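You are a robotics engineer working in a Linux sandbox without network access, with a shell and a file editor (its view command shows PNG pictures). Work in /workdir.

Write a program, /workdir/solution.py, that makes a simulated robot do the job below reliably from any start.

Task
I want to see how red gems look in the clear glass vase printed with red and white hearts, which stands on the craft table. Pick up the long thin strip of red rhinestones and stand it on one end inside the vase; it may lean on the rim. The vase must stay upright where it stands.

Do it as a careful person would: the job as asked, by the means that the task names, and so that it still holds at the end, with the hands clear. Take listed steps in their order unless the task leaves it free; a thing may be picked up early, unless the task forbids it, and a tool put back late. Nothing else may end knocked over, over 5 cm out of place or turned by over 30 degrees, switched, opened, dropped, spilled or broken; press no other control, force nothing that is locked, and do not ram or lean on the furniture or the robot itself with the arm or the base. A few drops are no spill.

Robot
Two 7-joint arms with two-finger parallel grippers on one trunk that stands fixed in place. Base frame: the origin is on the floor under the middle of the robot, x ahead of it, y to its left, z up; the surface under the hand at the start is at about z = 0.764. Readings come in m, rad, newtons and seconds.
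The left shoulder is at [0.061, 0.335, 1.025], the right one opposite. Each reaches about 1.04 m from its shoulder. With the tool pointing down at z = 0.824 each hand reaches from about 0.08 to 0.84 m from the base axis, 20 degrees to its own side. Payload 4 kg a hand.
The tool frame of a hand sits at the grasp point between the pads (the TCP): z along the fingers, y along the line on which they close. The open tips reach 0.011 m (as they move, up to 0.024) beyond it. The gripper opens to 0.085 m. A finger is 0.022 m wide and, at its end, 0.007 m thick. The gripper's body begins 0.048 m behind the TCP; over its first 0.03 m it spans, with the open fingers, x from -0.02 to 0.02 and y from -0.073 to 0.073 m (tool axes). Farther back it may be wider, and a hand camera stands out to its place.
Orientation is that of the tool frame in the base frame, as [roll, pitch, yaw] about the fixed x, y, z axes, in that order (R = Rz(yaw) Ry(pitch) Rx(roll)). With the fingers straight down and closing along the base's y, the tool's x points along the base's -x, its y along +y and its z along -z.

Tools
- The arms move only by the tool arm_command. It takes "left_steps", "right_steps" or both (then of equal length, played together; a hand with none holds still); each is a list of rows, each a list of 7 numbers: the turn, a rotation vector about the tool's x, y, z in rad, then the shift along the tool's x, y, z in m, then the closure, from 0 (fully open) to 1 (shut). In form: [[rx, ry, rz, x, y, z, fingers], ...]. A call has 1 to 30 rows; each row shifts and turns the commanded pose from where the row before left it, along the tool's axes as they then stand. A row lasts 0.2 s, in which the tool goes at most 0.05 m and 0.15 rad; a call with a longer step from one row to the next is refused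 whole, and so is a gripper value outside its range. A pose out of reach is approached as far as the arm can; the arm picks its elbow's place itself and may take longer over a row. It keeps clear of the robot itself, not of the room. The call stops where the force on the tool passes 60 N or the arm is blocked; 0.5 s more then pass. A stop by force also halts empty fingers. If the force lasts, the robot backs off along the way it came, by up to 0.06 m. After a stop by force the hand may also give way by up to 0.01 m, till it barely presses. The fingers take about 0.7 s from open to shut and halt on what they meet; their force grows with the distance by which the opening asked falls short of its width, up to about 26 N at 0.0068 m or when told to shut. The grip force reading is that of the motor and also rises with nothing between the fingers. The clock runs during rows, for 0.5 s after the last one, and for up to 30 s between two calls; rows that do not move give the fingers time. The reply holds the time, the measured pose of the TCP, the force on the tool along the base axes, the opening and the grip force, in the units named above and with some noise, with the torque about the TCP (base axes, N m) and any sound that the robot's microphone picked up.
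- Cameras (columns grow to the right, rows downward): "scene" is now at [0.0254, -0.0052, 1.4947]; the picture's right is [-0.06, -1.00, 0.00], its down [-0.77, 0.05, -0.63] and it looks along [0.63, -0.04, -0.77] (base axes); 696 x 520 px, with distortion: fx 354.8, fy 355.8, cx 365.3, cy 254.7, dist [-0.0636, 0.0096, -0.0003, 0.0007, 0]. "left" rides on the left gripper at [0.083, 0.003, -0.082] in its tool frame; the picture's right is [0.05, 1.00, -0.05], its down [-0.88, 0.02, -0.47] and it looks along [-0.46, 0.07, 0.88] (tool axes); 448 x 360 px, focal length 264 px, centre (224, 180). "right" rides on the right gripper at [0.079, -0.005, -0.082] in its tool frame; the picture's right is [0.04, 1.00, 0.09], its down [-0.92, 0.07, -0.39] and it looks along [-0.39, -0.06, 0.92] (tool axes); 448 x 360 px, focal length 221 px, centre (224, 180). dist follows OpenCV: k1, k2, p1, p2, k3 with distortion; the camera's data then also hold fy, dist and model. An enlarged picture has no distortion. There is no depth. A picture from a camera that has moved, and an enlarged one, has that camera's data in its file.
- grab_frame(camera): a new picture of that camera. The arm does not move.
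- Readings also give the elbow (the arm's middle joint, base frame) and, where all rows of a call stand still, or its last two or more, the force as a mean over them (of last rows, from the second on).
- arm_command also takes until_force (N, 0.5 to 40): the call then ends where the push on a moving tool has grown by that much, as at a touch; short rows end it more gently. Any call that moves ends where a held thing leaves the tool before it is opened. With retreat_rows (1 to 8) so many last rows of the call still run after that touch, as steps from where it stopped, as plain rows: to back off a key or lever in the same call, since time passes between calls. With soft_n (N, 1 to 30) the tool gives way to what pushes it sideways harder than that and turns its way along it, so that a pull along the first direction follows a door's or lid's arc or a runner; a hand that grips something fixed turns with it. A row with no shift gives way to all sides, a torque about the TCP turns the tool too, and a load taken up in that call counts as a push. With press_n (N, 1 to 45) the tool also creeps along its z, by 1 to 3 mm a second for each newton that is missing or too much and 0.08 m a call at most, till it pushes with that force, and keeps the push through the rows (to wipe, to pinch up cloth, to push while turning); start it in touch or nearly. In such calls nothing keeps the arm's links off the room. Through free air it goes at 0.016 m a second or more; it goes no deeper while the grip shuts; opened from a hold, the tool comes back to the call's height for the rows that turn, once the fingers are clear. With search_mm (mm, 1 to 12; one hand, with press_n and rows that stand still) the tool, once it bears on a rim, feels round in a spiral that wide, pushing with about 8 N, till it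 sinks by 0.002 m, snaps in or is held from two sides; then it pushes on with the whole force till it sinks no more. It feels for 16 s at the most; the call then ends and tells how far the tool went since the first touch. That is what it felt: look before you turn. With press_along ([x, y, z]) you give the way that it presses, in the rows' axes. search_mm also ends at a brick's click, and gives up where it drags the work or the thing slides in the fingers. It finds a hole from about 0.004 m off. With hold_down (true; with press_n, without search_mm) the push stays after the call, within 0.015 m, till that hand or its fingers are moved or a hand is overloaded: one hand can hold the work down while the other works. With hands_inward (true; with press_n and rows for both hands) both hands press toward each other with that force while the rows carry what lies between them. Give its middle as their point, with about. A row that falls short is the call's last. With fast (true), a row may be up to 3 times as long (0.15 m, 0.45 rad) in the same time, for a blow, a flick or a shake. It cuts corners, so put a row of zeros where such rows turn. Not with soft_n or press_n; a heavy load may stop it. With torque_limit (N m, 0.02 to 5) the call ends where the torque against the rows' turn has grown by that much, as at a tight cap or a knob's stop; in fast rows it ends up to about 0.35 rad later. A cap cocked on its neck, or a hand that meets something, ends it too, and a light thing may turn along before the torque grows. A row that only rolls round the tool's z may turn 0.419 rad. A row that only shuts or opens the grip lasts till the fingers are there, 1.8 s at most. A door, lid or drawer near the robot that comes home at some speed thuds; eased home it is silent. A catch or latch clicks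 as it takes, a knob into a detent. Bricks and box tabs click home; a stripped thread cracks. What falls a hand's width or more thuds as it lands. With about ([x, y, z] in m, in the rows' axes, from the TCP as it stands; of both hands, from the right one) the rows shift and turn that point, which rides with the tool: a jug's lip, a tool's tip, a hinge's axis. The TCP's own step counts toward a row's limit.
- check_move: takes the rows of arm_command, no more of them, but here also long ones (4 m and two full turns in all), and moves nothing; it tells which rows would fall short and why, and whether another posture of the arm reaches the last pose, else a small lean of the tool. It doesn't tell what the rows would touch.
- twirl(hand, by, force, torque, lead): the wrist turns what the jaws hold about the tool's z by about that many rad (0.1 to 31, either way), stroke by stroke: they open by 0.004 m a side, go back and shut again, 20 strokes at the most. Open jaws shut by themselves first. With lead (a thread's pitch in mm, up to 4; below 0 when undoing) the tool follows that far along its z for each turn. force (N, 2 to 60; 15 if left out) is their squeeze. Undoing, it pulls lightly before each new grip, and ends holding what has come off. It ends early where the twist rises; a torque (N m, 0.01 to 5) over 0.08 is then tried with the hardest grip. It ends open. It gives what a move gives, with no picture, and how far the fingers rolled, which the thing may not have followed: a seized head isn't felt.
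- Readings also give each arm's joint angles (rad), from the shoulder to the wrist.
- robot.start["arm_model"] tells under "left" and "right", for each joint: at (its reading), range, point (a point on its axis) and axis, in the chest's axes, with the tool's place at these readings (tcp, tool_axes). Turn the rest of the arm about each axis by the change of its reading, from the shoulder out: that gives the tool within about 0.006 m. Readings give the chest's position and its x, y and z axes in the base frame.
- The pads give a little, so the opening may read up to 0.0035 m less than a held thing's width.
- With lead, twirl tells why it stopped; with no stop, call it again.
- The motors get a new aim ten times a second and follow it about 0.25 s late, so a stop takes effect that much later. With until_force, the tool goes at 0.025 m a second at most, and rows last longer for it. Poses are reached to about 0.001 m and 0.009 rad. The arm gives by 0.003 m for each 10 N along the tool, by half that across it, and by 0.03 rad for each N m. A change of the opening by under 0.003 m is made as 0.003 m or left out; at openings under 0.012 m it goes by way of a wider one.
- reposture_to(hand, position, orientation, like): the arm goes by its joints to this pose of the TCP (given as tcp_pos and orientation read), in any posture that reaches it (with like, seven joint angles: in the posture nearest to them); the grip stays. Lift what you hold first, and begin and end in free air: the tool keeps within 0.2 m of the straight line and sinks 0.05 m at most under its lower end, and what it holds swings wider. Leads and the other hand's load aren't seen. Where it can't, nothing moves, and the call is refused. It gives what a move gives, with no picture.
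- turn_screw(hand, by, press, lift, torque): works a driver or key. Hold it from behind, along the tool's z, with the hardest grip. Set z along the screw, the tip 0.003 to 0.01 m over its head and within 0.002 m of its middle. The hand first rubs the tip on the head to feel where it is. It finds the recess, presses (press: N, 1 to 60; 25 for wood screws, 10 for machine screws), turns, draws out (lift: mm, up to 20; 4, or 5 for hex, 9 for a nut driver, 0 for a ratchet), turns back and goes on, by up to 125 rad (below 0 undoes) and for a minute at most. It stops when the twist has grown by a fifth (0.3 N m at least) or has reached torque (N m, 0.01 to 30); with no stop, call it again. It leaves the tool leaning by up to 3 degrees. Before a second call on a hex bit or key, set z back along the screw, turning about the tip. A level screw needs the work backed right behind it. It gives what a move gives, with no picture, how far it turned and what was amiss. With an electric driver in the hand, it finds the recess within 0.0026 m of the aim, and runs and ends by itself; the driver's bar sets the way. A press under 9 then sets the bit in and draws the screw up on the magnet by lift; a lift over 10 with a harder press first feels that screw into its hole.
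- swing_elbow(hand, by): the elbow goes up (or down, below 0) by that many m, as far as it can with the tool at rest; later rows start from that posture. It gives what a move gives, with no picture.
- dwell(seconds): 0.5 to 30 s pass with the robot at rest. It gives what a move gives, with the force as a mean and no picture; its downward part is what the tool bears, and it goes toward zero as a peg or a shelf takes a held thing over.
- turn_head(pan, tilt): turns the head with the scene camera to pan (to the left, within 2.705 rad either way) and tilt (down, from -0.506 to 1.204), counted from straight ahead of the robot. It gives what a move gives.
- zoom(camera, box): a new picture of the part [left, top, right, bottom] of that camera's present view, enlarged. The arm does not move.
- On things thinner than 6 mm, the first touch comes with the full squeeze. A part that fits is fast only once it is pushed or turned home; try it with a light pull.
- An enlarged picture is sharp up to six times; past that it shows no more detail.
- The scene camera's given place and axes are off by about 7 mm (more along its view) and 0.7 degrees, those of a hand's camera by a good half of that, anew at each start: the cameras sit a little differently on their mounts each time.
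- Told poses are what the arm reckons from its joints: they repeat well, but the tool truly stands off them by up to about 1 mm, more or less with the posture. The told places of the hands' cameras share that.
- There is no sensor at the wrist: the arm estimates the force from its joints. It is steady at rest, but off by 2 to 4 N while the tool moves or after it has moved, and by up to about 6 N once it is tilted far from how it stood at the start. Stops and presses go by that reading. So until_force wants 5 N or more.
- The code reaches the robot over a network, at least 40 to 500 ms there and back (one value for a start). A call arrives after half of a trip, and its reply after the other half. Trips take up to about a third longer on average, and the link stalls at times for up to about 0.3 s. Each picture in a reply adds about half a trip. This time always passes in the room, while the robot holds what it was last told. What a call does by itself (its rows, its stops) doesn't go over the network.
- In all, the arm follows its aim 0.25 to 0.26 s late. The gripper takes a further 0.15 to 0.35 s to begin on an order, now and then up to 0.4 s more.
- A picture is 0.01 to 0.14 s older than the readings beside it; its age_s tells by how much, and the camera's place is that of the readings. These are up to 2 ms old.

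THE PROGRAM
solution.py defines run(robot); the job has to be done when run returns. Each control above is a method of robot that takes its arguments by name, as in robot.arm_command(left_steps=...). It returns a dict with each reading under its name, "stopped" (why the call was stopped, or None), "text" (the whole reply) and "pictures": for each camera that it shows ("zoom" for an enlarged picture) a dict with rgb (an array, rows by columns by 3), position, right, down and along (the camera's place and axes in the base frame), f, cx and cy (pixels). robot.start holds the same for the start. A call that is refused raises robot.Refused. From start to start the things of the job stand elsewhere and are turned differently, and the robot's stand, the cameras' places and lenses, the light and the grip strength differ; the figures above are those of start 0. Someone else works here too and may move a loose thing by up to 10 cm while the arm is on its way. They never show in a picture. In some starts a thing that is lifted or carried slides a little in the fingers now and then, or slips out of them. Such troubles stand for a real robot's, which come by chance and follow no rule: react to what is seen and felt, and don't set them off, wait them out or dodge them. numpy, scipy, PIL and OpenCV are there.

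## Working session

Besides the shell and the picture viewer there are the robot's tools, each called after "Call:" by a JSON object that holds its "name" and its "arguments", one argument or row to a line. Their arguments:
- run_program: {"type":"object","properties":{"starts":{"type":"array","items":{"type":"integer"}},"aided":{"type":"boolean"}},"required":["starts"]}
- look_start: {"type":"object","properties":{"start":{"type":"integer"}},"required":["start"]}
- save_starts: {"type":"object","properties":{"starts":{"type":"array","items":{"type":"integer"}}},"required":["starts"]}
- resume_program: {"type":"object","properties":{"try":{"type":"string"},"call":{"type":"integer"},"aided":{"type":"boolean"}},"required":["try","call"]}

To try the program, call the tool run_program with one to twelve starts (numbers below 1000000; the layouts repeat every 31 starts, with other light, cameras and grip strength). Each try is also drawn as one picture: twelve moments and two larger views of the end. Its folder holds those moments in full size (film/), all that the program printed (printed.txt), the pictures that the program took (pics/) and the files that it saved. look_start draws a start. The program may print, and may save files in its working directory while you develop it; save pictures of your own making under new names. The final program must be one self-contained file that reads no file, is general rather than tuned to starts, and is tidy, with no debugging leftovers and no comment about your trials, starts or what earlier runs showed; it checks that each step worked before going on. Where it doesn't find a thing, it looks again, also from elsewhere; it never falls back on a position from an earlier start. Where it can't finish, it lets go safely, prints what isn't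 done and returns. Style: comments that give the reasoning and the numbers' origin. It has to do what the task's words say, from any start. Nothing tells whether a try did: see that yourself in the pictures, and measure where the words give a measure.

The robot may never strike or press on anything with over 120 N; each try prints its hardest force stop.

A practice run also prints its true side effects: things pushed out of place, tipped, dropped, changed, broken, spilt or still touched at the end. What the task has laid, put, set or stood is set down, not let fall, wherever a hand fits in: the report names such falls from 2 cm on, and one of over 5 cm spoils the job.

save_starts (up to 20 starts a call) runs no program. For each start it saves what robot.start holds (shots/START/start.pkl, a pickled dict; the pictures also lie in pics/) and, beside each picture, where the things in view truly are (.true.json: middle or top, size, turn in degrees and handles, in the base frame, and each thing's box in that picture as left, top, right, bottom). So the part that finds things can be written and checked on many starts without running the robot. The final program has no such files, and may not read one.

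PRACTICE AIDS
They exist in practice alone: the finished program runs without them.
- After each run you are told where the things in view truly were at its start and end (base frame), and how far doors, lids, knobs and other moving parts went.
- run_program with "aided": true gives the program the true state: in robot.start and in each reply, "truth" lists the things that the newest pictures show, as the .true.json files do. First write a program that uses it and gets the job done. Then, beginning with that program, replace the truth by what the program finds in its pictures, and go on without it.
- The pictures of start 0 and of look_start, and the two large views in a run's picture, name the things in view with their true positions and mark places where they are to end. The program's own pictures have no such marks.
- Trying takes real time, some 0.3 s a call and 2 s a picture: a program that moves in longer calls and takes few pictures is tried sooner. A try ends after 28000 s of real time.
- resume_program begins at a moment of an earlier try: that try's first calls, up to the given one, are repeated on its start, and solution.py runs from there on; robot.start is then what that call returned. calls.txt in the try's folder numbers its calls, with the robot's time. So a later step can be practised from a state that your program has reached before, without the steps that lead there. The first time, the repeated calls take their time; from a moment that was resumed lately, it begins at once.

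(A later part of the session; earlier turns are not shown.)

Call:
{"name": "run_program", "arguments": {
  "starts": [62,63,64,65,69,70,73,76],
  "aided": true
}}

```text
start 62: the program ran to its end; ended at 125 s after 76 calls; force stops 0; side effects: none; picture: runs/013_start62/film.png
truly, at the start (base frame, m): rhinestone strip middle [0.625, -0.15, 0.765], turned 174.0 degrees; heart print vase middle [0.938, 0.011, 0.837], turned -169.0 degrees
truly, at the end (base frame, m): rhinestone strip middle [0.929, 0.035, 0.892], turned 108.0 degrees; heart print vase middle [0.938, 0.011, 0.837], turned -169.0 degrees; gem bowl middle [0.88, 0.198, 0.803], turned -65.0 degrees; teaspoon middle [0.712, 0.234, 0.771], turned 16.0 degrees; white paper sheet middle [0.782, 0.4, 0.764], its own corners [[0.638, 0.502, 0.764], [0.647, 0.286, 0.764], [0.926, 0.298, 0.764], [0.917, 0.514, 0.764]], 100% lying open; white paper strip middle [0.698, 0.056, 0.764], its own corners [[0.647, 0.198, 0.764], [0.625, -0.076, 0.764], [0.75, -0.086, 0.764], [0.772, 0.188, 0.764]], 100% lying open; paint dish middle [0.982, 0.345, 0.777], turned -138.0 degrees; LED tea light middle [1.074, 0.264, 0.781], turned -47.0 degrees; sponge middle [0.718, 0.576, 0.78]; LED tea light middle [1.06, 0.129, 0.781], turned -138.0 degrees; jar lid middle [1.13, 0.16, 0.83], turned -106.0 degrees; large wooden heart middle [1.033, 0.434, 0.767], turned -82.0 degrees; flat back gem middle [0.921, 0.548, 0.77], turned -48.0 degrees; flat back gem middle [0.902, 0.566, 0.77], turned 137.0 degrees; paint brush middle [0.796, -0.282, 0.768], turned -13.0 degrees
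truly, parts that move: butterfly box flap turns from 0 (shut) to 95 (open) degrees: -0 at the start, -0 to -0 on the way, -0 at the end; butterfly box lid turns from 0 (shut) to 115 (open) degrees: -0 at the start, -0 to -0 on the way, -0 at the end
TEST ('drop', 1)
Setback: the strip slipped out of the fingers.
Done: the strip stands in the vase.

start 63: the program ran to its end; ended at 83 s after 48 calls; force stops 0; side effects: none; picture: runs/013_start63/film.png
truly, at the start (base frame, m): rhinestone strip middle [0.66, -0.097, 0.77], turned 179.0 degrees; heart print vase middle [0.844, -0.055, 0.842], turned -84.0 degrees; white paper strip middle [0.698, 0.124, 0.769], its own corners [[0.64, 0.264, 0.769], [0.631, -0.011, 0.769], [0.756, -0.015, 0.769], [0.765, 0.26, 0.769]], 100% lying open
truly, at the end (base frame, m): rhinestone strip middle [0.836, -0.03, 0.898], turned 97.0 degrees; heart print vase middle [0.844, -0.055, 0.842], turned -84.0 degrees; white paper strip middle [0.698, 0.124, 0.769], its own corners [[0.64, 0.264, 0.769], [0.631, -0.011, 0.769], [0.756, -0.015, 0.769], [0.765, 0.26, 0.769]], 100% lying open; teaspoon middle [0.726, 0.323, 0.776], turned 1.0 degrees; gem bowl middle [0.874, 0.254, 0.808], turned -71.0 degrees; string art plaque middle [0.739, -0.335, 0.929], turned 175.0 degrees; butterfly box flap middle [0.763, -0.29, 0.825], turned to -0.0 degrees (shut 0.0, open 95.0); white paper sheet middle [0.765, 0.472, 0.769], its own corners [[0.616, 0.567, 0.769], [0.636, 0.352, 0.769], [0.914, 0.377, 0.769], [0.894, 0.592, 0.769]], 100% lying open; butterfly box lid middle [0.766, -0.364, 0.855], turned to -0.0 degrees (shut 0.0, open 115.0); paint brush middle [0.87, -0.225, 0.773], turned -9.0 degrees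; LED tea light middle [1.011, 0.223, 0.787], turned -99.0 degrees
truly, parts that move: butterfly box flap turns from 0 (shut) to 95 (open) degrees: -0 at the start, -0 to -0 on the way, -0 at the end; butterfly box lid turns from 0 (shut) to 115 (open) degrees: -0 at the start, -0 to -0 on the way, -0 at the end; rose print box flap turns from 0 (shut) to 95 (open) degrees: 0 at the start, 0 to 0 on the way, 0 at the end; bead case lid turns from 0 (shut) to 130 (open) degrees: -0 at the start, -0 to -0 on the way, -0 at the end
TEST ('blind',)
Done: the strip stands in the vase.

start 64: the program ran to its end; ended at 140 s after 76 calls; force stops 0; side effects: none; picture: runs/013_start64/film.png
truly, at the start (base frame, m): rhinestone strip middle [0.785, -0.186, 0.758], turned -3.0 degrees; heart print vase middle [0.911, 0.074, 0.829], turned -83.0 degrees; string art plaque middle [0.698, -0.379, 0.914], turned 164.0 degrees; easel strut middle [0.687, -0.416, 0.89], turned to 45.2 degrees (shut 0.0, open 45.0)
truly, at the end (base frame, m): rhinestone strip middle [0.901, 0.097, 0.885], turned -68.0 degrees; heart print vase middle [0.911, 0.074, 0.829], turned -83.0 degrees; teaspoon middle [0.707, 0.251, 0.764], turned 18.0 degrees; white paper sheet middle [0.741, 0.41, 0.757], its own corners [[0.593, 0.506, 0.757], [0.611, 0.29, 0.757], [0.889, 0.314, 0.757], [0.871, 0.529, 0.757]], 100% lying open; gem bowl middle [0.864, 0.21, 0.796], turned -131.0 degrees; white paper strip middle [0.671, 0.062, 0.757], its own corners [[0.614, 0.202, 0.757], [0.603, -0.073, 0.757], [0.728, -0.078, 0.757], [0.739, 0.197, 0.757]], 100% lying open; paint dish middle [0.968, 0.306, 0.77], turned -92.0 degrees; sponge middle [0.67, 0.582, 0.773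]; large wooden heart middle [0.981, 0.434, 0.759], turned -69.0 degrees; LED tea light middle [1.014, 0.218, 0.774], turned -109.0 degrees; rinse cup middle [1.06, 0.348, 0.799], turned -35.0 degrees; LED tea light middle [1.017, 0.148, 0.774], turned -64.0 degrees; gem tray middle [0.88, 0.589, 0.763], turned -88.0 degrees
truly, parts that move: easel strut turns from 0 (shut) to 45 (open) degrees: 45.2 at the start, 45.2 to 45.2 on the way, 45.2 at the end; butterfly box lid turns from 0 (shut) to 115 (open) degrees: -0 at the start, -0 to -0 on the way, -0 at the end; butterfly box flap turns from 0 (shut) to 95 (open) degrees: -0 at the start, -0 to -0 on the way, -0 at the end; bead case lid turns from 0 (shut) to 130 (open) degrees: -0 at the start, -0 to -0 on the way, -0 at the end; rose print box flap turns from 0 (shut) to 95 (open) degrees: 0 at the start, 0 to 0 on the way, 0 at the end
TEST ('dropmove', 3)
Setback: the strip slipped out of the fingers.
Done: the strip stands in the vase.

start 65: the program ran to its end; ended at 165 s after 81 calls; force stops 0; side effects: none; picture: runs/013_start65/film.png
truly, at the start (base frame, m): rhinestone strip middle [0.673, -0.228, 0.756], turned -1.0 degrees; heart print vase middle [0.86, -0.096, 0.827], turned -102.0 degrees
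truly, at the end (base frame, m): rhinestone strip middle [0.857, -0.07, 0.883], turned 91.0 degrees; heart print vase middle [0.86, -0.096, 0.827], turned -102.0 degrees; teaspoon middle [0.788, 0.156, 0.762], turned -18.0 degrees; white paper strip middle [0.734, -0.03, 0.755], its own corners [[0.696, 0.117, 0.755], [0.649, -0.154, 0.755], [0.772, -0.176, 0.755], [0.819, 0.095, 0.755]], 100% lying open; gem bowl middle [0.932, 0.085, 0.794], turned -96.0 degrees; white paper sheet middle [0.849, 0.305, 0.755], its own corners [[0.716, 0.42, 0.755], [0.704, 0.205, 0.755], [0.983, 0.19, 0.755], [0.994, 0.406, 0.755]], 100% lying open; string art plaque middle [0.726, -0.468, 0.91], turned 154.0 degrees
truly, parts that move: easel strut turns from 0 (shut) to 45 (open) degrees: 45.2 at the start, 45.2 to 45.2 on the way, 45.2 at the end; butterfly box flap turns from 0 (shut) to 95 (open) degrees: -0 at the start, -0 to -0 on the way, -0 at the end; butterfly box lid turns from 0 (shut) to 115 (open) degrees: -0 at the start, -0 to -0 on the way, -0 at the end
TEST ('dropmove', 5)
Setback: the strip slipped out of the fingers.
Done: the strip stands in the vase.

start 69: the program ran to its end; ended at 110 s after 51 calls; force stops 0; side effects: none; picture: runs/013_start69/film.png
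truly, at the start (base frame, m): rhinestone strip middle [0.639, -0.202, 0.765], turned -13.0 degrees; heart print vase middle [0.956, -0.093, 0.837], turned 89.0 degrees; string art plaque middle [0.705, -0.419, 0.925], turned 167.0 degrees; easel strut middle [0.696, -0.459, 0.9], turned to 45.2 degrees (shut 0.0, open 45.0); butterfly box lid middle [0.727, -0.452, 0.85], turned to -0.0 degrees (shut 0.0, open 115.0); butterfly box flap middle [0.734, -0.379, 0.82], turned to -0.0 degrees (shut 0.0, open 95.0); paint brush middle [0.727, -0.345, 0.768], turned -2.0 degrees; butterfly box middle [0.727, -0.451, 0.806], turned 174.0 degrees
truly, at the end (base frame, m): rhinestone strip middle [0.955, -0.067, 0.893], turned -86.0 degrees; heart print vase middle [0.956, -0.093, 0.837], turned 89.0 degrees; gem bowl middle [0.911, 0.152, 0.803], turned -89.0 degrees; teaspoon middle [0.79, 0.226, 0.771], turned -4.0 degrees; white paper strip middle [0.705, 0.028, 0.764], its own corners [[0.667, 0.174, 0.764], [0.62, -0.097, 0.764], [0.743, -0.118, 0.764], [0.79, 0.153, 0.764]], 100% lying open; white paper sheet middle [0.819, 0.364, 0.764], its own corners [[0.685, 0.478, 0.764], [0.675, 0.262, 0.764], [0.953, 0.249, 0.764], [0.964, 0.465, 0.764]], 100% lying open; LED tea light middle [1.008, 0.059, 0.781], turned -48.0 degrees; paint dish middle [1.054, 0.238, 0.777], turned -132.0 degrees; LED tea light middle [1.084, 0.135, 0.781], turned -53.0 degrees; string art plaque middle [0.705, -0.419, 0.925], turned 167.0 degrees; jar lid middle [1.15, 0.079, 0.83], turned -72.0 degrees; butterfly box flap middle [0.734, -0.379, 0.82], turned to -0.0 degrees (shut 0.0, open 95.0)
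truly, parts that move: easel strut turns from 0 (shut) to 45 (open) degrees: 45.2 at the start, 45.2 to 45.2 on the way, 45.2 at the end; butterfly box lid turns from 0 (shut) to 115 (open) degrees: -0 at the start, -0 to -0 on the way, -0 at the end; butterfly box flap turns from 0 (shut) to 95 (open) degrees: -0 at the start, -0 to -0 on the way, -0 at the end; rose print box flap turns from 0 (shut) to 95 (open) degrees: 0 at the start, 0 to 0 on the way, 0 at the end
TEST ('vaseoff', -0.09, 0.04)
Done: the strip stands in the vase.

start 70: the program ran to its end; ended at 114 s after 58 calls; force stops 0; side effects: none; picture: runs/013_start70/film.png
truly, at the start (base frame, m): rhinestone strip middle [0.586, -0.179, 0.753], turned 168.0 degrees; heart print vase middle [0.903, -0.24, 0.825], turned 153.0 degrees; string art plaque middle [0.644, -0.447, 0.907], turned 167.0 degrees
truly, at the end (base frame, m): rhinestone strip middle [0.745, -0.28, 0.759], turned -96.0 degrees; heart print vase middle [0.903, -0.24, 0.825], turned 153.0 degrees; string art plaque middle [0.644, -0.447, 0.907], turned 167.0 degrees; butterfly box flap middle [0.673, -0.406, 0.808], turned to -0.0 degrees (shut 0.0, open 95.0); butterfly box lid middle [0.666, -0.48, 0.838], turned to -0.0 degrees (shut 0.0, open 115.0); round bead case middle [0.812, -0.532, 0.894], turned -96.0 degrees; paint brush middle [0.682, -0.34, 0.756], turned 6.0 degrees; bead case lid middle [0.809, -0.557, 0.914], turned to -0.0 degrees (shut 0.0, open 130.0); butterfly box middle [0.666, -0.478, 0.794], turned 174.0 degrees; wild flower box lid middle [0.925, -0.542, 0.931], turned 174.0 degrees; nozzle cap middle [1.01, -0.377, 0.862], turned -90.0 degrees; wild flower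 box middle [0.925, -0.542, 0.902], turned 174.0 degrees; rose print box flap middle [0.962, -0.448, 0.825], turned to 0.0 degrees (shut 0.0, open 95.0); rose print box lid middle [0.955, -0.513, 0.854], turned to -0.0 degrees (shut 0.0, open 115.0); bottle cap middle [1.019, -0.488, 0.939], turned -132.0 degrees; paint bottle middle [1.019, -0.488, 0.897], turned -132.0 degrees
truly, parts that move: easel strut turns from 0 (shut) to 45 (open) degrees: 45.2 at the start, 45.2 to 45.2 on the way, 45.2 at the end; butterfly box flap turns from 0 (shut) to 95 (open) degrees: -0 at the start, -0 to -0 on the way, -0 at the end; butterfly box lid turns from 0 (shut) to 115 (open) degrees: -0 at the start, -0 to -0 on the way, -0 at the end; bead case lid turns from 0 (shut) to 130 (open) degrees: -0 at the start, -0 to -0 on the way, -0 at the end; rose print box flap turns from 0 (shut) to 95 (open) degrees: 0 at the start, 0 to 0 on the way, 0 at the end; rose print box lid turns from 0 (shut) to 115 (open) degrees: -0 at the start, -0 to -0 on the way, -0 at the end
TEST ('drop', 5)
Setback: the strip slipped out of the fingers.
Setback: the strip does not lie between the fingers.
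Setback: the right arm fell short of its aim.
Setback: the right arm fell short of its aim.
Setback: the right arm fell short of its aim.
Setback: the right arm fell short of its aim.
Setback: the right arm fell short of its aim.
Setback: the right arm fell short of its aim.
The right hand could not be freed: the right arm fell short of its aim.
Not done: the strip has not been stood in the vase.

start 73: the program ran to its end; ended at 159 s after 68 calls; force stops 0; side effects: none; picture: runs/013_start73/film.png
truly, at the start (base frame, m): rhinestone strip middle [0.587, -0.127, 0.753], turned -41.0 degrees; heart print vase middle [0.86, -0.109, 0.824], turned 79.0 degrees; string art plaque middle [0.691, -0.319, 0.906], turned 179.0 degrees; easel strut middle [0.69, -0.355, 0.883], turned to 45.2 degrees (shut 0.0, open 45.0); white paper strip middle [0.603, 0.121, 0.752], its own corners [[0.537, 0.257, 0.752], [0.545, -0.018, 0.752], [0.67, -0.015, 0.752], [0.662, 0.26, 0.752]], 100% lying open
truly, at the end (base frame, m): rhinestone strip middle [0.865, -0.083, 0.88], turned 81.0 degrees; heart print vase middle [0.86, -0.109, 0.824], turned 79.0 degrees; string art plaque middle [0.691, -0.319, 0.906], turned 179.0 degrees; white paper strip middle [0.603, 0.121, 0.752], its own corners [[0.537, 0.257, 0.752], [0.545, -0.018, 0.752], [0.67, -0.015, 0.752], [0.662, 0.26, 0.752]], 100% lying open; gem bowl middle [0.78, 0.275, 0.791], turned -51.0 degrees; butterfly box flap middle [0.712, -0.272, 0.807], turned to -0.0 degrees (shut 0.0, open 95.0); paint brush middle [0.768, -0.195, 0.755], turned -5.0 degrees; butterfly box lid middle [0.719, -0.346, 0.837], turned to -0.0 degrees (shut 0.0, open 115.0); teaspoon middle [0.648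, 0.331, 0.758], turned 8.0 degrees; round bead case middle [0.873, -0.368, 0.891], turned -84.0 degrees; bead case lid middle [0.875, -0.391, 0.909], turned to -0.0 degrees (shut 0.0, open 130.0); nozzle cap middle [1.025, -0.166, 0.861], turned -56.0 degrees; LED tea light middle [0.934, 0.194, 0.769], turned -49.0 degrees; butterfly box middle [0.719, -0.345, 0.793], turned -174.0 degrees; wild flower box lid middle [0.985, -0.355, 0.927], turned -174.0 degrees; rose print box flap middle [1.003, -0.255, 0.824], turned to 0.0 degrees (shut 0.0, open 95.0)
truly, parts that move: easel strut turns from 0 (shut) to 45 (open) degrees: 45.2 at the start, 45.2 to 45.2 on the way, 45.2 at the end; butterfly box flap turns from 0 (shut) to 95 (open) degrees: -0 at the start, -0 to -0 on the way, -0 at the end; butterfly box lid turns from 0 (shut) to 115 (open) degrees: -0 at the start, -0 to -0 on the way, -0 at the end; bead case lid turns from 0 (shut) to 130 (open) degrees: -0 at the start, -0 to -0 on the way, -0 at the end; rose print box flap turns from 0 (shut) to 95 (open) degrees: 0 at the start, 0 to 0 on the way, 0 at the end; rose print box lid turns from 0 (shut) to 115 (open) degrees: -0 at the start, -0 to -0 on the way, -0 at the end
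TEST ('drop', 5)
Setback: the strip slipped out of the fingers.
Done: the strip stands in the vase.

start 76: the program ran to its end; ended at 118 s after 51 calls; force stops 0; side effects: none; picture: runs/013_start76/film.png
truly, at the start (base frame, m): rhinestone strip middle [0.623, -0.124, 0.76], turned -136.0 degrees; heart print vase middle [0.901, -0.084, 0.831], turned -8.0 degrees; string art plaque middle [0.729, -0.284, 0.912], turned 173.0 degrees; white paper strip middle [0.658, 0.128, 0.759], its own corners [[0.593, 0.264, 0.759], [0.598, -0.011, 0.759], [0.723, -0.009, 0.759], [0.718, 0.266, 0.759]], 100% lying open; easel strut middle [0.724, -0.32, 0.89], turned to 45.2 degrees (shut 0.0, open 45.0)
truly, at the end (base frame, m): rhinestone strip middle [0.908, -0.059, 0.887], turned 78.0 degrees; heart print vase middle [0.901, -0.084, 0.831], turned -8.0 degrees; string art plaque middle [0.729, -0.284, 0.912], turned 173.0 degrees; white paper strip middle [0.658, 0.128, 0.759], its own corners [[0.593, 0.264, 0.759], [0.598, -0.011, 0.759], [0.723, -0.009, 0.759], [0.718, 0.266, 0.759]], 100% lying open; gem bowl middle [0.833, 0.274, 0.798], turned -31.0 degrees; butterfly box flap middle [0.754, -0.24, 0.814], turned to -0.0 degrees (shut 0.0, open 95.0); teaspoon middle [0.704, 0.338, 0.766], turned 7.0 degrees; butterfly box lid middle [0.754, -0.314, 0.844], turned to -0.0 degrees (shut 0.0, open 115.0); paint brush middle [0.786, -0.184, 0.763], turned -4.0 degrees; round bead case middle [0.924, -0.364, 0.899], turned -85.0 degrees; butterfly box middle [0.754, -0.313, 0.8], turned 180.0 degrees; LED tea light middle [0.999, 0.246, 0.776], turned -131.0 degrees; bead case lid middle [0.926, -0.387, 0.918], turned to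 -0.0 degrees (shut 0.0, open 130.0); wild flower box lid middle [1.036, -0.351, 0.938], turned -175.0 degrees; LED tea light middle [1.005, 0.316, 0.776], turned -98.0 degrees; white paper sheet middle [0.707, 0.478, 0.759], its own corners [[0.553, 0.565, 0.759], [0.584, 0.352, 0.759], [0.86, 0.391, 0.759], [0.83, 0.605, 0.759]], 100% lying open
truly, parts that move: easel strut turns from 0 (shut) to 45 (open) degrees: 45.2 at the start, 45.2 to 45.2 on the way, 45.2 at the end; butterfly box lid turns from 0 (shut) to 115 (open) degrees: -0 at the start, -0 to -0 on the way, -0 at the end; butterfly box flap turns from 0 (shut) to 95 (open) degrees: -0 at the start, -0 to -0 on the way, -0 at the end; bead case lid turns from 0 (shut) to 130 (open) degrees: -0 at the start, -0 to -0 on the way, -0 at the end; rose print box flap turns from 0 (shut) to 95 (open) degrees: 0 at the start, 0 to 0 on the way, 0 at the end
TEST ('vaseoff', 0.05, -0.085)
Done: the strip stands in the vase.
```

```bash
cd /workdir && cat dev/p2_task.py
```

```text
# ------------------------------------------------------------------ motion

class Setback(Exception):
    """A step did not work; the job starts over from a safe place."""


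class Arm:
    """One arm, moved by poses: the TCP's position and the tool's axes as columns."""

    def __init__(self, robot, side):
        self.robot, self.side = robot, side
        self.readings = robot.start
        self.model = robot.start["arm_model"][side]
        self.opening = FULL_OPENING
        self.aim = self.pose()

    def reading(self, name):
        return np.array(self.readings[f"{self.side}_{name}"])

    def pose(self):
        return (self.reading("tcp_pos"),
                Rotation.from_euler("xyz", self.reading("orientation")).as_matrix())

    def is_at(self, position, axes, distance, angle):
        now, now_axes = self.pose()
        return (np.linalg.norm(now - position) < distance
                and np.linalg.norm(turn_between(now_axes, axes)) < angle)

    def commanded(self):
        """The pose from which rows count: the last aim, if the arm got there."""
        return self.aim if self.is_at(*self.aim, 0.003, 0.02) else self.pose()

    def pose_at(self, joints):
        position, axes = np.array(self.model["tcp"]), np.array(self.model["tool_axes"]).T
        turns = turn(np.array(self.model["axis"]) * (joints - self.model["at"])[:, None])
        for matrix, point in zip(turns[::-1], np.array(self.model["point"])[::-1]):
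            position, axes = point + matrix @ (position - point), matrix @ axes
        chest = np.array(self.robot.start["chest axes"]).T
        return self.robot.start["chest position"] + chest @ position, chest @ axes

    def posture_for(self, position, axes):
        """Joint angles for this pose with the elbow up, or None if it is out of reach."""
        # The margins to the joints' limits leave room for the moves that follow.
        margin = np.array([0.15] * 6 + [0.35])
        low, high = np.array(self.model["range"]).T

        def misfit(joints):
            reached, reached_axes = self.pose_at(joints)
            # The two faint terms keep the arm's rolls small, and so the elbow up.
            return np.r_[reached - position, 0.3 * turn_between(axes, reached_axes),
                         0.004 * joints[2], 0.001 * joints[4]]

        fits = [least_squares(misfit, [0, 0.5, 0, 1.3, 0, bend, roll],
                              bounds=(low + margin, high - margin), max_nfev=60)
                for bend, roll in ((1, -2.4), (1, 0), (1, 2.4), (-0.7, 0))]
        best = min(fits, key=lambda fit: fit.cost)
        return best.x if np.linalg.norm(best.fun[:6]) < 0.002 else None

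    def reaches(self, position, axes):
        return self.posture_for(position, axes) is not None

    def arrive(self, position, axes):
        if self.readings["stopped"]:
            raise Setback(f"the {self.side} arm {self.readings['stopped']}")
        if not self.is_at(position, axes, 0.008, 0.05):
            raise Setback(f"the {self.side} arm fell short of its aim")
        self.aim = position, axes

    def reposture(self, position, axes):
        joints = self.posture_for(position, axes)
        if joints is None:
            raise Setback(f"a pose is out of the {self.side} arm's reach")
        self.readings = self.robot.reposture_to(
            hand=self.side, position=position.tolist(), like=joints.tolist(),
            orientation=Rotation.from_matrix(axes).as_euler("xyz").tolist())
        self.arrive(position, axes)

    def send(self, steps, **options):
        rows = [[*map(float, step), 1 - self.opening / FULL_OPENING] for step in steps]
        for first in range(0, len(rows), 30):
            self.readings = self.robot.arm_command(
                **{f"{self.side}_steps": rows[first:first + 30]}, **options)
            if self.readings["stopped"]:
                return

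    def move(self, position, axes=None, step=0.025, until_force=None, about=(0, 0, 0)):
        """Go to a pose by rows of this length; True if until_force ended the move early.

        The point about (tool axes) goes straight, and the tool turns the short way.
        """
        start, start_axes = self.commanded()
        axes = start_axes if axes is None else axes
        way = turn_between(start_axes, axes)
        first, last = start + start_axes @ about, position + axes @ about
        angle = np.linalg.norm(way)
        length = np.linalg.norm(last - first) + angle * np.linalg.norm(about)
        # A row may turn by 0.15; 0.12 leaves a margin.
        shares = np.linspace(0, 1, int(max(length / step, angle / 0.12)) + 2)[:, None]
        frames = start_axes @ turn(shares * way)
        points = first + shares * (last - first) - frames @ about
        steps = [[*(shares[1] * way), *(frame.T @ shift)]
                 for frame, shift in zip(frames, np.diff(points, axis=0))]
        self.send(steps, **({"until_force": until_force} if until_force else {}))
        if until_force and self.readings["stopped"]:
            self.aim = self.pose()
            return True
        self.arrive(position, axes)
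        return False

    def set_opening(self, opening):
        if opening != self.opening:
            self.opening = opening
            # The gripper may begin 0.75 s late: four more rows let it settle.
            self.send(np.zeros((5, 6)))

    def squeeze(self):
        """The grip force as a mean of three readings, as each has 0.4 N of noise."""
        forces = [self.reading("grasp_force")]
        for _ in range(2):
            self.send(np.zeros((1, 6)))
            forces.append(self.reading("grasp_force"))
        return np.mean(forces)


# --------------------------------------------------------------------- job

class Job:
    def __init__(self, robot):
        self.robot = robot
        self.hand, self.watcher = Arm(robot, "right"), Arm(robot, "left")
        self.table = STATED_TABLE
        self.touches = []        # heights at which the fingertips have met the table
        self.vase = None         # the middle of its foot
        self.watched = None      # the place for which the left camera is posted
        self.hanging = None      # length from the pinch to the free end, while held
        self.swing = 0.0         # how far the strip has turned between the pads
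        self.failed_grips = 0
        self.was_over_vase = False

    def over(self, point, height=0.0):
        return at_height(point, self.table + height)

    def grab(self, camera):
        return self.robot.grab_frame(camera=camera)["pictures"][camera]

    def zoom(self, camera, pixel, focal_length):
        lens = self.robot.start["pictures"][camera]
        size = np.array(lens["rgb"].shape[1::-1])
        half = size / 2 * min(1, lens["f"] / focal_length)
        centre = np.clip(pixel, half, size - half)
        box = [round(float(edge)) for edge in (*(centre - half), *(centre + half))]
        return self.robot.zoom(camera=camera, box=box)["pictures"]["zoom"]

    # The vase

    def post_watcher(self):
        """Aim the left camera at the vase's mouth, from the left and about 35 degrees above."""
        lens, (position, axes) = self.grab("left"), self.watcher.pose()
        # It stands off farther for a vase on the right, to stay out of the right arm's way.
        aside = max(0.3, 0.18 - self.vase[1])
        camera = self.vase + [-0.2, aside, 0.19 + 0.7 * aside]
        look = unit(self.over(self.vase, VASE_HEIGHT) - camera)
        aimed = Rotation.align_vectors([look, level(np.cross(look, UP))],
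                                       [axes.T @ lens["along"], [0, 1, 0]],
                                       weights=[100, 1])[0].as_matrix()
        near = self.watched is not None and np.linalg.norm(self.vase - self.watched) < 0.16
        go = self.watcher.move if near else self.watcher.reposture
        self.watched = None
        go(camera - aimed @ axes.T @ (lens["position"] - position), aimed)
        self.watched = self.vase

    def side_view(self):
        lens = self.robot.start["pictures"]["left"]
        # About a pixel per mm at the vase; the camera is 0.1 behind the TCP.
        distance = np.linalg.norm(self.over(self.watched, VASE_HEIGHT) - self.watcher.pose()[0])
        return self.zoom("left", (lens["cx"], lens["cy"]), 950 * round(distance + 0.1, 2))

    def sight_vase(self, picture):
        """Whether the picture clearly shows the vase upright, and its likeliest place."""
        # The search is wider than the 0.1 by which someone may have moved it.
        hearts, foot = find_hearts(picture, self.over(self.vase), 0.15)
        outline, foot = fit_vase_outline(picture, foot)
        return outline > 0.33 and hearts + outline > 0.7, foot

    def watch_vase(self):
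        """Follow the vase with the left camera; its picture, or None if it isn't there."""
        for _ in range(3):
            if self.watched is None or np.linalg.norm(self.vase - self.watched) > 0.05:
                self.post_watcher()
            picture = self.side_view()
            clear, self.vase = self.sight_vase(picture)
            if np.linalg.norm(self.vase - self.watched) <= 0.05:
                return picture if clear else None
        return None

    def vase_guesses(self):
        """Places worth a close look: the last, those with hearts, then all within reach."""
        if self.vase is not None:
            yield self.vase
        for y in (0.0, -0.25, 0.25):
            # At this focal length a heart is 7 px wide, and a view spans 0.6 m.
            spot = self.over([0.85, y])
            pixel = project(self.robot.start["pictures"]["scene"], spot + VASE_HEIGHT / 2 * UP)
            score, foot = find_hearts(self.zoom("scene", pixel, 1200), spot, 0.35)
            # The flowered boxes get up to 0.6.
            if score > 0.65:
                yield foot
        for x in (0.9, 0.7):
            for y in (0.2, 0.0, -0.2):
                yield self.over([x, y])

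    def locate_vase(self):
        for self.vase in self.vase_guesses():
            picture = self.watch_vase()
            if picture is not None:
                return picture
        self.vase = None
        raise Setback("the vase was not found")

    def strip_stands(self):
        """Find the upright vase: does the strip stand in it?"""
        picture = self.locate_vase()
        # A line through the printed hearts is red for about half its length.
        return self.was_over_vase and standing_score(picture, self.vase) > 0.72

    # The strip on the table

    def strip_views(self):
        yield self.grab("right")
        yield self.grab("scene")
        for y in (-0.2, 0.0):
            # From here the hand's camera looks ahead over all that the arm can reach.
            self.hand.reposture(self.over([0.4, y], TRAVEL_HEIGHT), axes_from([-1, 0, 0], -UP))
            yield self.grab("right")
            yield self.grab("scene")

    def locate_strip(self):
        best_score, best_ends = 0.0, None
        for picture in self.strip_views():
            score, ends = find_strip(picture, self.over([0.65, -0.1]), 0.45)
            if score > 0.65 * STRIP_LENGTH:
                return ends
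            if score > best_score:
                best_score, best_ends = score, ends
        # Other lines on the table, such as the brush, are worth a third of it at most.
        if best_score < 0.4 * STRIP_LENGTH:
            raise Setback("the strip was not found")
        return best_ends

    def grip_pose(self, ends, tilt, height):
        """The pose with the pads this high over the pinch near the first of these ends.

        The tool's x points away from the strip, so the camera looks along it.
        """
        along = level(ends[1] - ends[0])
        axes = axes_from(-along, -UP) @ turn([0, -tilt, 0])
        return self.over(ends[0] + STUB * along, height) - axes @ PINCH, axes

    def plan_grip(self, ends):
        """The ends, with the one to take first, and the tilt that reaches it."""
        choices = sorted((ends, ends[::-1]), key=lambda e: np.linalg.norm(e[0] - RIGHT_SHOULDER))
        # After two failures at one end, the other gets its turn.
        if self.failed_grips % 3 == 2:
            choices.reverse()
        # Fingers tilted ahead by 0.4 reach 0.1 farther, and the camera still clears the table.
        for tilt in (0.0, 0.4):
            for choice in choices:
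                # The hand and its camera take up 0.08 round the end.
                free = np.linalg.norm((choice[0] - self.vase)[:2]) > VASE_RADIUS + 0.08
                if free and self.hand.reaches(*self.grip_pose(choice, tilt, 0.1)):
                    return choice, tilt
        raise Setback("neither end of the strip can be reached")

    def look_again(self, ends):
        """The strip's ends, in the same order, from a hand's length above it."""
        score, seen = find_strip(self.grab("right"), self.over(ends.mean(0)), 0.25)
        if score < 0.35 * STRIP_LENGTH:
            raise Setback("the strip is no longer where it was")
        return seen if (seen[1] - seen[0]) @ (ends[1] - ends[0]) > 0 else seen[::-1]

    def look_closely(self, ends):
        """The first end and a point farther along, from just above the strip."""
        along = level(ends[1] - ends[0])
        angles = np.arctan2(along[1], along[0]) + np.radians(np.arange(-10, 10.1, 0.5))
        score, seen = find_strip(self.grab("right"), self.over(ends[0] + 0.05 * along),
                                 0.12, 0.001, angles)
        # So close, the view may hold no more than 0.08 of it, partly shaded by the fingers.
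        if score < 0.03:
            raise Setback("the strip is no longer under the hand")
        return seen

    def offset_from_pinch(self, ends):
        """How far along and across the strip its wanted pinch lies from the pads' middle."""
        position, axes = self.hand.pose()
        along = level(ends[1] - ends[0])
        offset = ends[0] + STUB * along - position - axes @ PINCH
        return offset @ along, offset @ np.cross(UP, along)

    def touch_table(self):
        # The aim puts the fingertips 0.025 under the table as it is known, twice its doubt.
        aim = self.over(self.hand.commanded()[0], FINGER_REACH - 0.025)
        if not self.hand.move(aim, step=0.002, until_force=TOUCH_FORCE):
            raise Setback("the fingers did not meet the table")

    def straddle(self, ends, tilt):
        """Set the fingertips on the table on both sides of the strip; gives the stub."""
        position, axes = self.grip_pose(ends, tilt, 0.12)
        halfway = RIGHT_SHOULDER + 0.45 * level(position - RIGHT_SHOULDER)
        self.hand.reposture(self.over(halfway, TRAVEL_HEIGHT), axes)
        self.hand.move(position, axes, step=0.04)
        # Someone may move the strip meanwhile, so each height gets looks till one agrees.
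        for height, look, tolerance in ((0.12, self.look_again, 0.03),
                                        (0.03, self.look_closely, 0.005)):
            for _ in range(4):
                if self.hand.move(*self.grip_pose(ends, tilt, height), until_force=2 * TOUCH_FORCE):
                    self.failed_grips += 1
                    raise Setback("the hand met something on its way down")
                ends = look(ends)
                if np.hypot(*self.offset_from_pinch(ends)) < tolerance:
                    break
            # This leaves 12 mm on each side, twice the camera's error.
            self.hand.set_opening(STRIP_WIDTH + 0.024)
        self.failed_grips += 1
        self.touch_table()
        touched = self.hand.pose()[0][2] - FINGER_REACH
        if touched > self.table + (0.004 if self.touches else 0.02):
            raise Setback("the fingers stopped above the table")
        self.touches.append(touched)
        self.table = min(self.touches)
        along, across = self.offset_from_pinch(self.look_closely(ends))
        if abs(along) > 0.012 or abs(across) > 0.008:
            raise Setback("the strip does not lie between the fingers")
        return STUB - along

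    def pinch(self):
        """Close on the strip with a few newtons.

        Only the last 3 mm of the pads hold it, and a hard squeeze pops it out.
        The jaws press with 20 N from 1 mm under its width on and miss an order
        by some tenths of a mm, so they try until the force is right.
        """
        opening = STRIP_WIDTH - 0.0005
        for count in range(20):
            self.hand.set_opening(opening)
            force = self.hand.squeeze()
            if 2 < force < 8 + count / 4:
                return
            if force <= 2 and self.hand.reading("grip_width") < 0.8 * STRIP_WIDTH:
                # It may lie on its edge. Held by its faces, it stands any squeeze.
                self.hand.set_opening(STRIP_THICKNESS - 0.001)
                if self.hand.squeeze() > 2:
                    return
                break
            opening += 0.0001 if force > 2 else -0.0001
            # Changes of under 3 mm aren't made, so each try comes from wider.
            self.hand.set_opening(STRIP_WIDTH + 0.005)
        raise Setback("the fingers got no good hold of the strip")

    def holds_strip(self):
        # Empty jaws read 0 N give or take 0.4; the pinch began with 2 N or more.
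        return self.hanging is not None and (self.hand.reading("grasp_force") > 1.8
                                             or self.hand.squeeze() > 0.8)

    def carry(self, position, axes=None, **options):
        self.hand.move(position, axes, **options)
        if not self.holds_strip():
            raise Setback("the strip slipped out of the fingers")

    def draw_nearer(self, ends):
        """Tilted pads hold by a corner only: enough to drag the strip, not to carry it."""
        position = self.hand.commanded()[0] + 0.005 * UP
        self.carry(position)
        # Along its own line, where it can sweep nothing aside.
        self.carry(position - 0.14 * level(ends[1] - ends[0]), step=0.01)
        self.touch_table()
        self.let_go()

    def take_strip(self):
        for _ in range(3):
            ends, tilt = self.plan_grip(self.locate_strip())
            stub = self.straddle(ends, tilt)
            self.pinch()
            self.hanging, self.swing, self.failed_grips = STRIP_LENGTH - stub, 0.0, 0
            if not tilt:
                return
            self.draw_nearer(ends)
        raise Setback("the strip stays too far away")

    # The strip in the hand

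    def approach(self):
        """The level way in which the fingers point at the vase.

        It starts before the chest rather than at the shoulder, which keeps the
        forearm off the tall things along the right wall.
        """
        return level(self.vase - [0.3, -0.14, 0.0])

    def turning_pose(self, x, height):
        """Fingers down, with the level strip's middle over the turning place."""
        position = TURNING_PLACE + (STRIP_LENGTH / 2 - STUB) * x
        return self.over(position, height + FINGER_REACH), axes_from(x, -UP)

    def swing_round(self):
        """Lift the strip and turn it till its free end points back at the robot."""
        position, axes = self.hand.commanded()
        x = level(axes[:, 0])
        # 0.1 clears the bowl and the boxes; it goes over the vase only if that is in its way.
        shares = np.linspace(0, 1, 20)[:, None]
        swept = (position - self.hanging * x * shares[:, None]
                 + (self.turning_pose(x, 0)[0] - position) * shares)
        gap = np.linalg.norm((swept - self.vase)[..., :2], axis=-1).min() - VASE_RADIUS
        height = 0.1 if gap > 0.015 else VASE_HEIGHT + 0.03
        self.carry(position + height * UP, step=0.02)
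        self.carry(*self.turning_pose(x, height))
        position, axes = self.turning_pose(self.approach(), height)
        # Of the two ways round, take the one that unwinds the wrist's last joint.
        angle = turn_between(self.hand.commanded()[1], axes)[2]
        angle += 2 * np.pi * round((self.hand.reading("joint angles")[6] - angle) / (2 * np.pi))
        for share in (0.5, 1.0):
            self.carry(*self.turning_pose(turn(-share * angle * UP) @ x, height),
                       about=(STUB - STRIP_LENGTH / 2, 0, 0))

    def hanging_pose(self, tip, lean=(0, 0, 0)):
        """Fingers level, the strip's free end at tip, its top leaning by this level vector."""
        strip = turn(np.cross(UP, lean)) @ axes_from(UP, self.approach())
        axes = strip @ turn([0, -self.swing, 0])
        return tip + self.hanging * strip[:, 0] - axes @ PINCH, axes

    def vase_has_moved(self, picture):
        outline, foot = fit_vase_outline(picture, self.vase)
        return outline < 0.3 or np.linalg.norm(foot - self.vase) > 0.012

    def line_up(self, height, empty_view):
        """Bring the free end over the vase's middle, both as the left camera sees them.

        Gives the length that is seen to hang, or None if the vase has been moved.
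        """
        for _ in range(4):
            self.carry(*self.hanging_pose(self.over(self.vase, height)))
            picture = self.side_view()
            if self.vase_has_moved(picture):
                return None
            position, axes = self.hand.pose()
            pinch = position + axes @ PINCH
            seen, tip = find_hanging_tip(picture, empty_view, pinch, axes)
            # About 0.12 of the strip is in this view.
            if seen < 0.03:
                raise Setback("the strip is not seen to hang from the fingers")
            if np.linalg.norm((tip - self.vase)[:2]) < VASE_RADIUS / 4:
                return np.linalg.norm(tip - pinch)
            up, _, ahead = axes.T @ (tip - pinch)
            self.swing = np.arctan2(ahead, -up)
            # Making up for more would bring the wrist down among the things on the table.
            if self.swing < -0.25:
                break
        raise Setback("the strip has turned too far in the fingers")

    def hang_into_vase(self):
        """Tip the strip upright and lower it through the mouth; gives the length that hangs."""
        height = VASE_HEIGHT + TIP_CLEARANCE
        for _ in range(4):
            # It waits beside the vase, for a picture of the place without it.
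            waiting = self.over(self.vase - 0.15 * self.approach(), height)
            self.carry(*self.hanging_pose(waiting), step=0.02)
            empty_view = self.watch_vase()
            if empty_view is None:
                break
            self.was_over_vase = True
            seen_length = self.line_up(height, empty_view)
            if seen_length is None:
                continue
            inside = self.over(self.vase, VASE_FLOOR + TIP_CLEARANCE)
            self.carry(*self.hanging_pose(inside), step=0.015)
            if not self.vase_has_moved(self.side_view()):
                return seen_length
            self.carry(*self.hanging_pose(self.over(self.vase, height)))
        raise Setback("the vase is no longer where it was")

    def set_down(self, seen_length):
        """Feel for the vase's floor, then lean the strip toward the rim."""
        floor = self.over(self.vase, VASE_FLOOR)
        # Aim 0.01 too deep, and deeper if it has slid up: on the floor it either stops the
        # arm or slides in the light pinch. It is upright, so it can't shove the vase aside.
        deeper = 0.01 + np.clip(self.hanging - seen_length, 0, 0.05)
        self.hand.move(*self.hanging_pose(floor - deeper * UP), step=0.0025, until_force=TOUCH_FORCE)
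        position, axes = self.hand.pose()
        self.hanging = (position + axes @ PINCH - floor)[2]
        # It leans to the left, away from the wall, with its foot just off the floor.
        # The foot goes a little the other way, which keeps the strip 0.015 off the rim.
        left = np.cross(UP, self.approach())
        self.carry(*self.hanging_pose(floor + 0.004 * UP))
        self.carry(*self.hanging_pose(floor + 0.004 * UP - 0.012 * left, LEAN * left),
                   step=0.01, about=axes.T @ (floor - position))

    def let_go(self):
        """Open, back off along the fingers, and rise."""
        position, axes = self.hand.commanded()
        # Fingers that point down are among the things on the table, and open only a little.
        self.hand.set_opening(max(self.hand.opening, 0.03) if axes[2, 2] < -0.8 else FULL_OPENING)
        self.hanging = None
        if position[2] < self.table + TRAVEL_HEIGHT - 0.01:
            position = position - 0.12 * axes[:, 2] + 0.04 * UP
            self.hand.move(position, step=0.02)
            self.hand.move(self.over(position, TRAVEL_HEIGHT), step=0.04)
        self.hand.set_opening(FULL_OPENING)

    def put_back(self):
        """Lay the held strip down on the table."""
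        position, axes = self.hand.commanded()
        if axes[2, 2] > -0.8:
            # It hangs, perhaps in the vase: draw it out, and back toward the robot.
            position = self.over(position, VASE_HEIGHT + STRIP_LENGTH + 0.01)
            self.carry(position)
            self.carry(at_height(TURNING_PLACE + 0.15 * level(axes[:, 2]), position[2]))
            self.carry(*self.turning_pose(level(axes[:, 2]), 0.1), step=0.02)
        self.touch_table()

    def make_safe(self):
        if self.holds_strip():
            self.put_back()
        self.let_go()

    def attempt(self):
        self.make_safe()
        # A strip that was let go, or lost over the vase, may be standing already.
        if self.strip_stands():
            return
        self.take_strip()
        self.swing_round()
        self.set_down(self.hang_into_vase())
        self.let_go()
        if not self.strip_stands():
            raise Setback("the strip is not seen to stand in the vase")


def run(robot):
    job = Job(robot)
    for _ in range(ATTEMPTS):
        try:
            job.attempt()
            print("Done: the strip stands in the vase.")
            return
        except (Setback, robot.Refused) as trouble:
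            print(f"Setback: {trouble}.")
    try:
        job.make_safe()
    except (Setback, robot.Refused) as trouble:
        print(f"The right hand could not be freed: {trouble}.")
    print("Not done: the strip has not been stood in the vase.")
```

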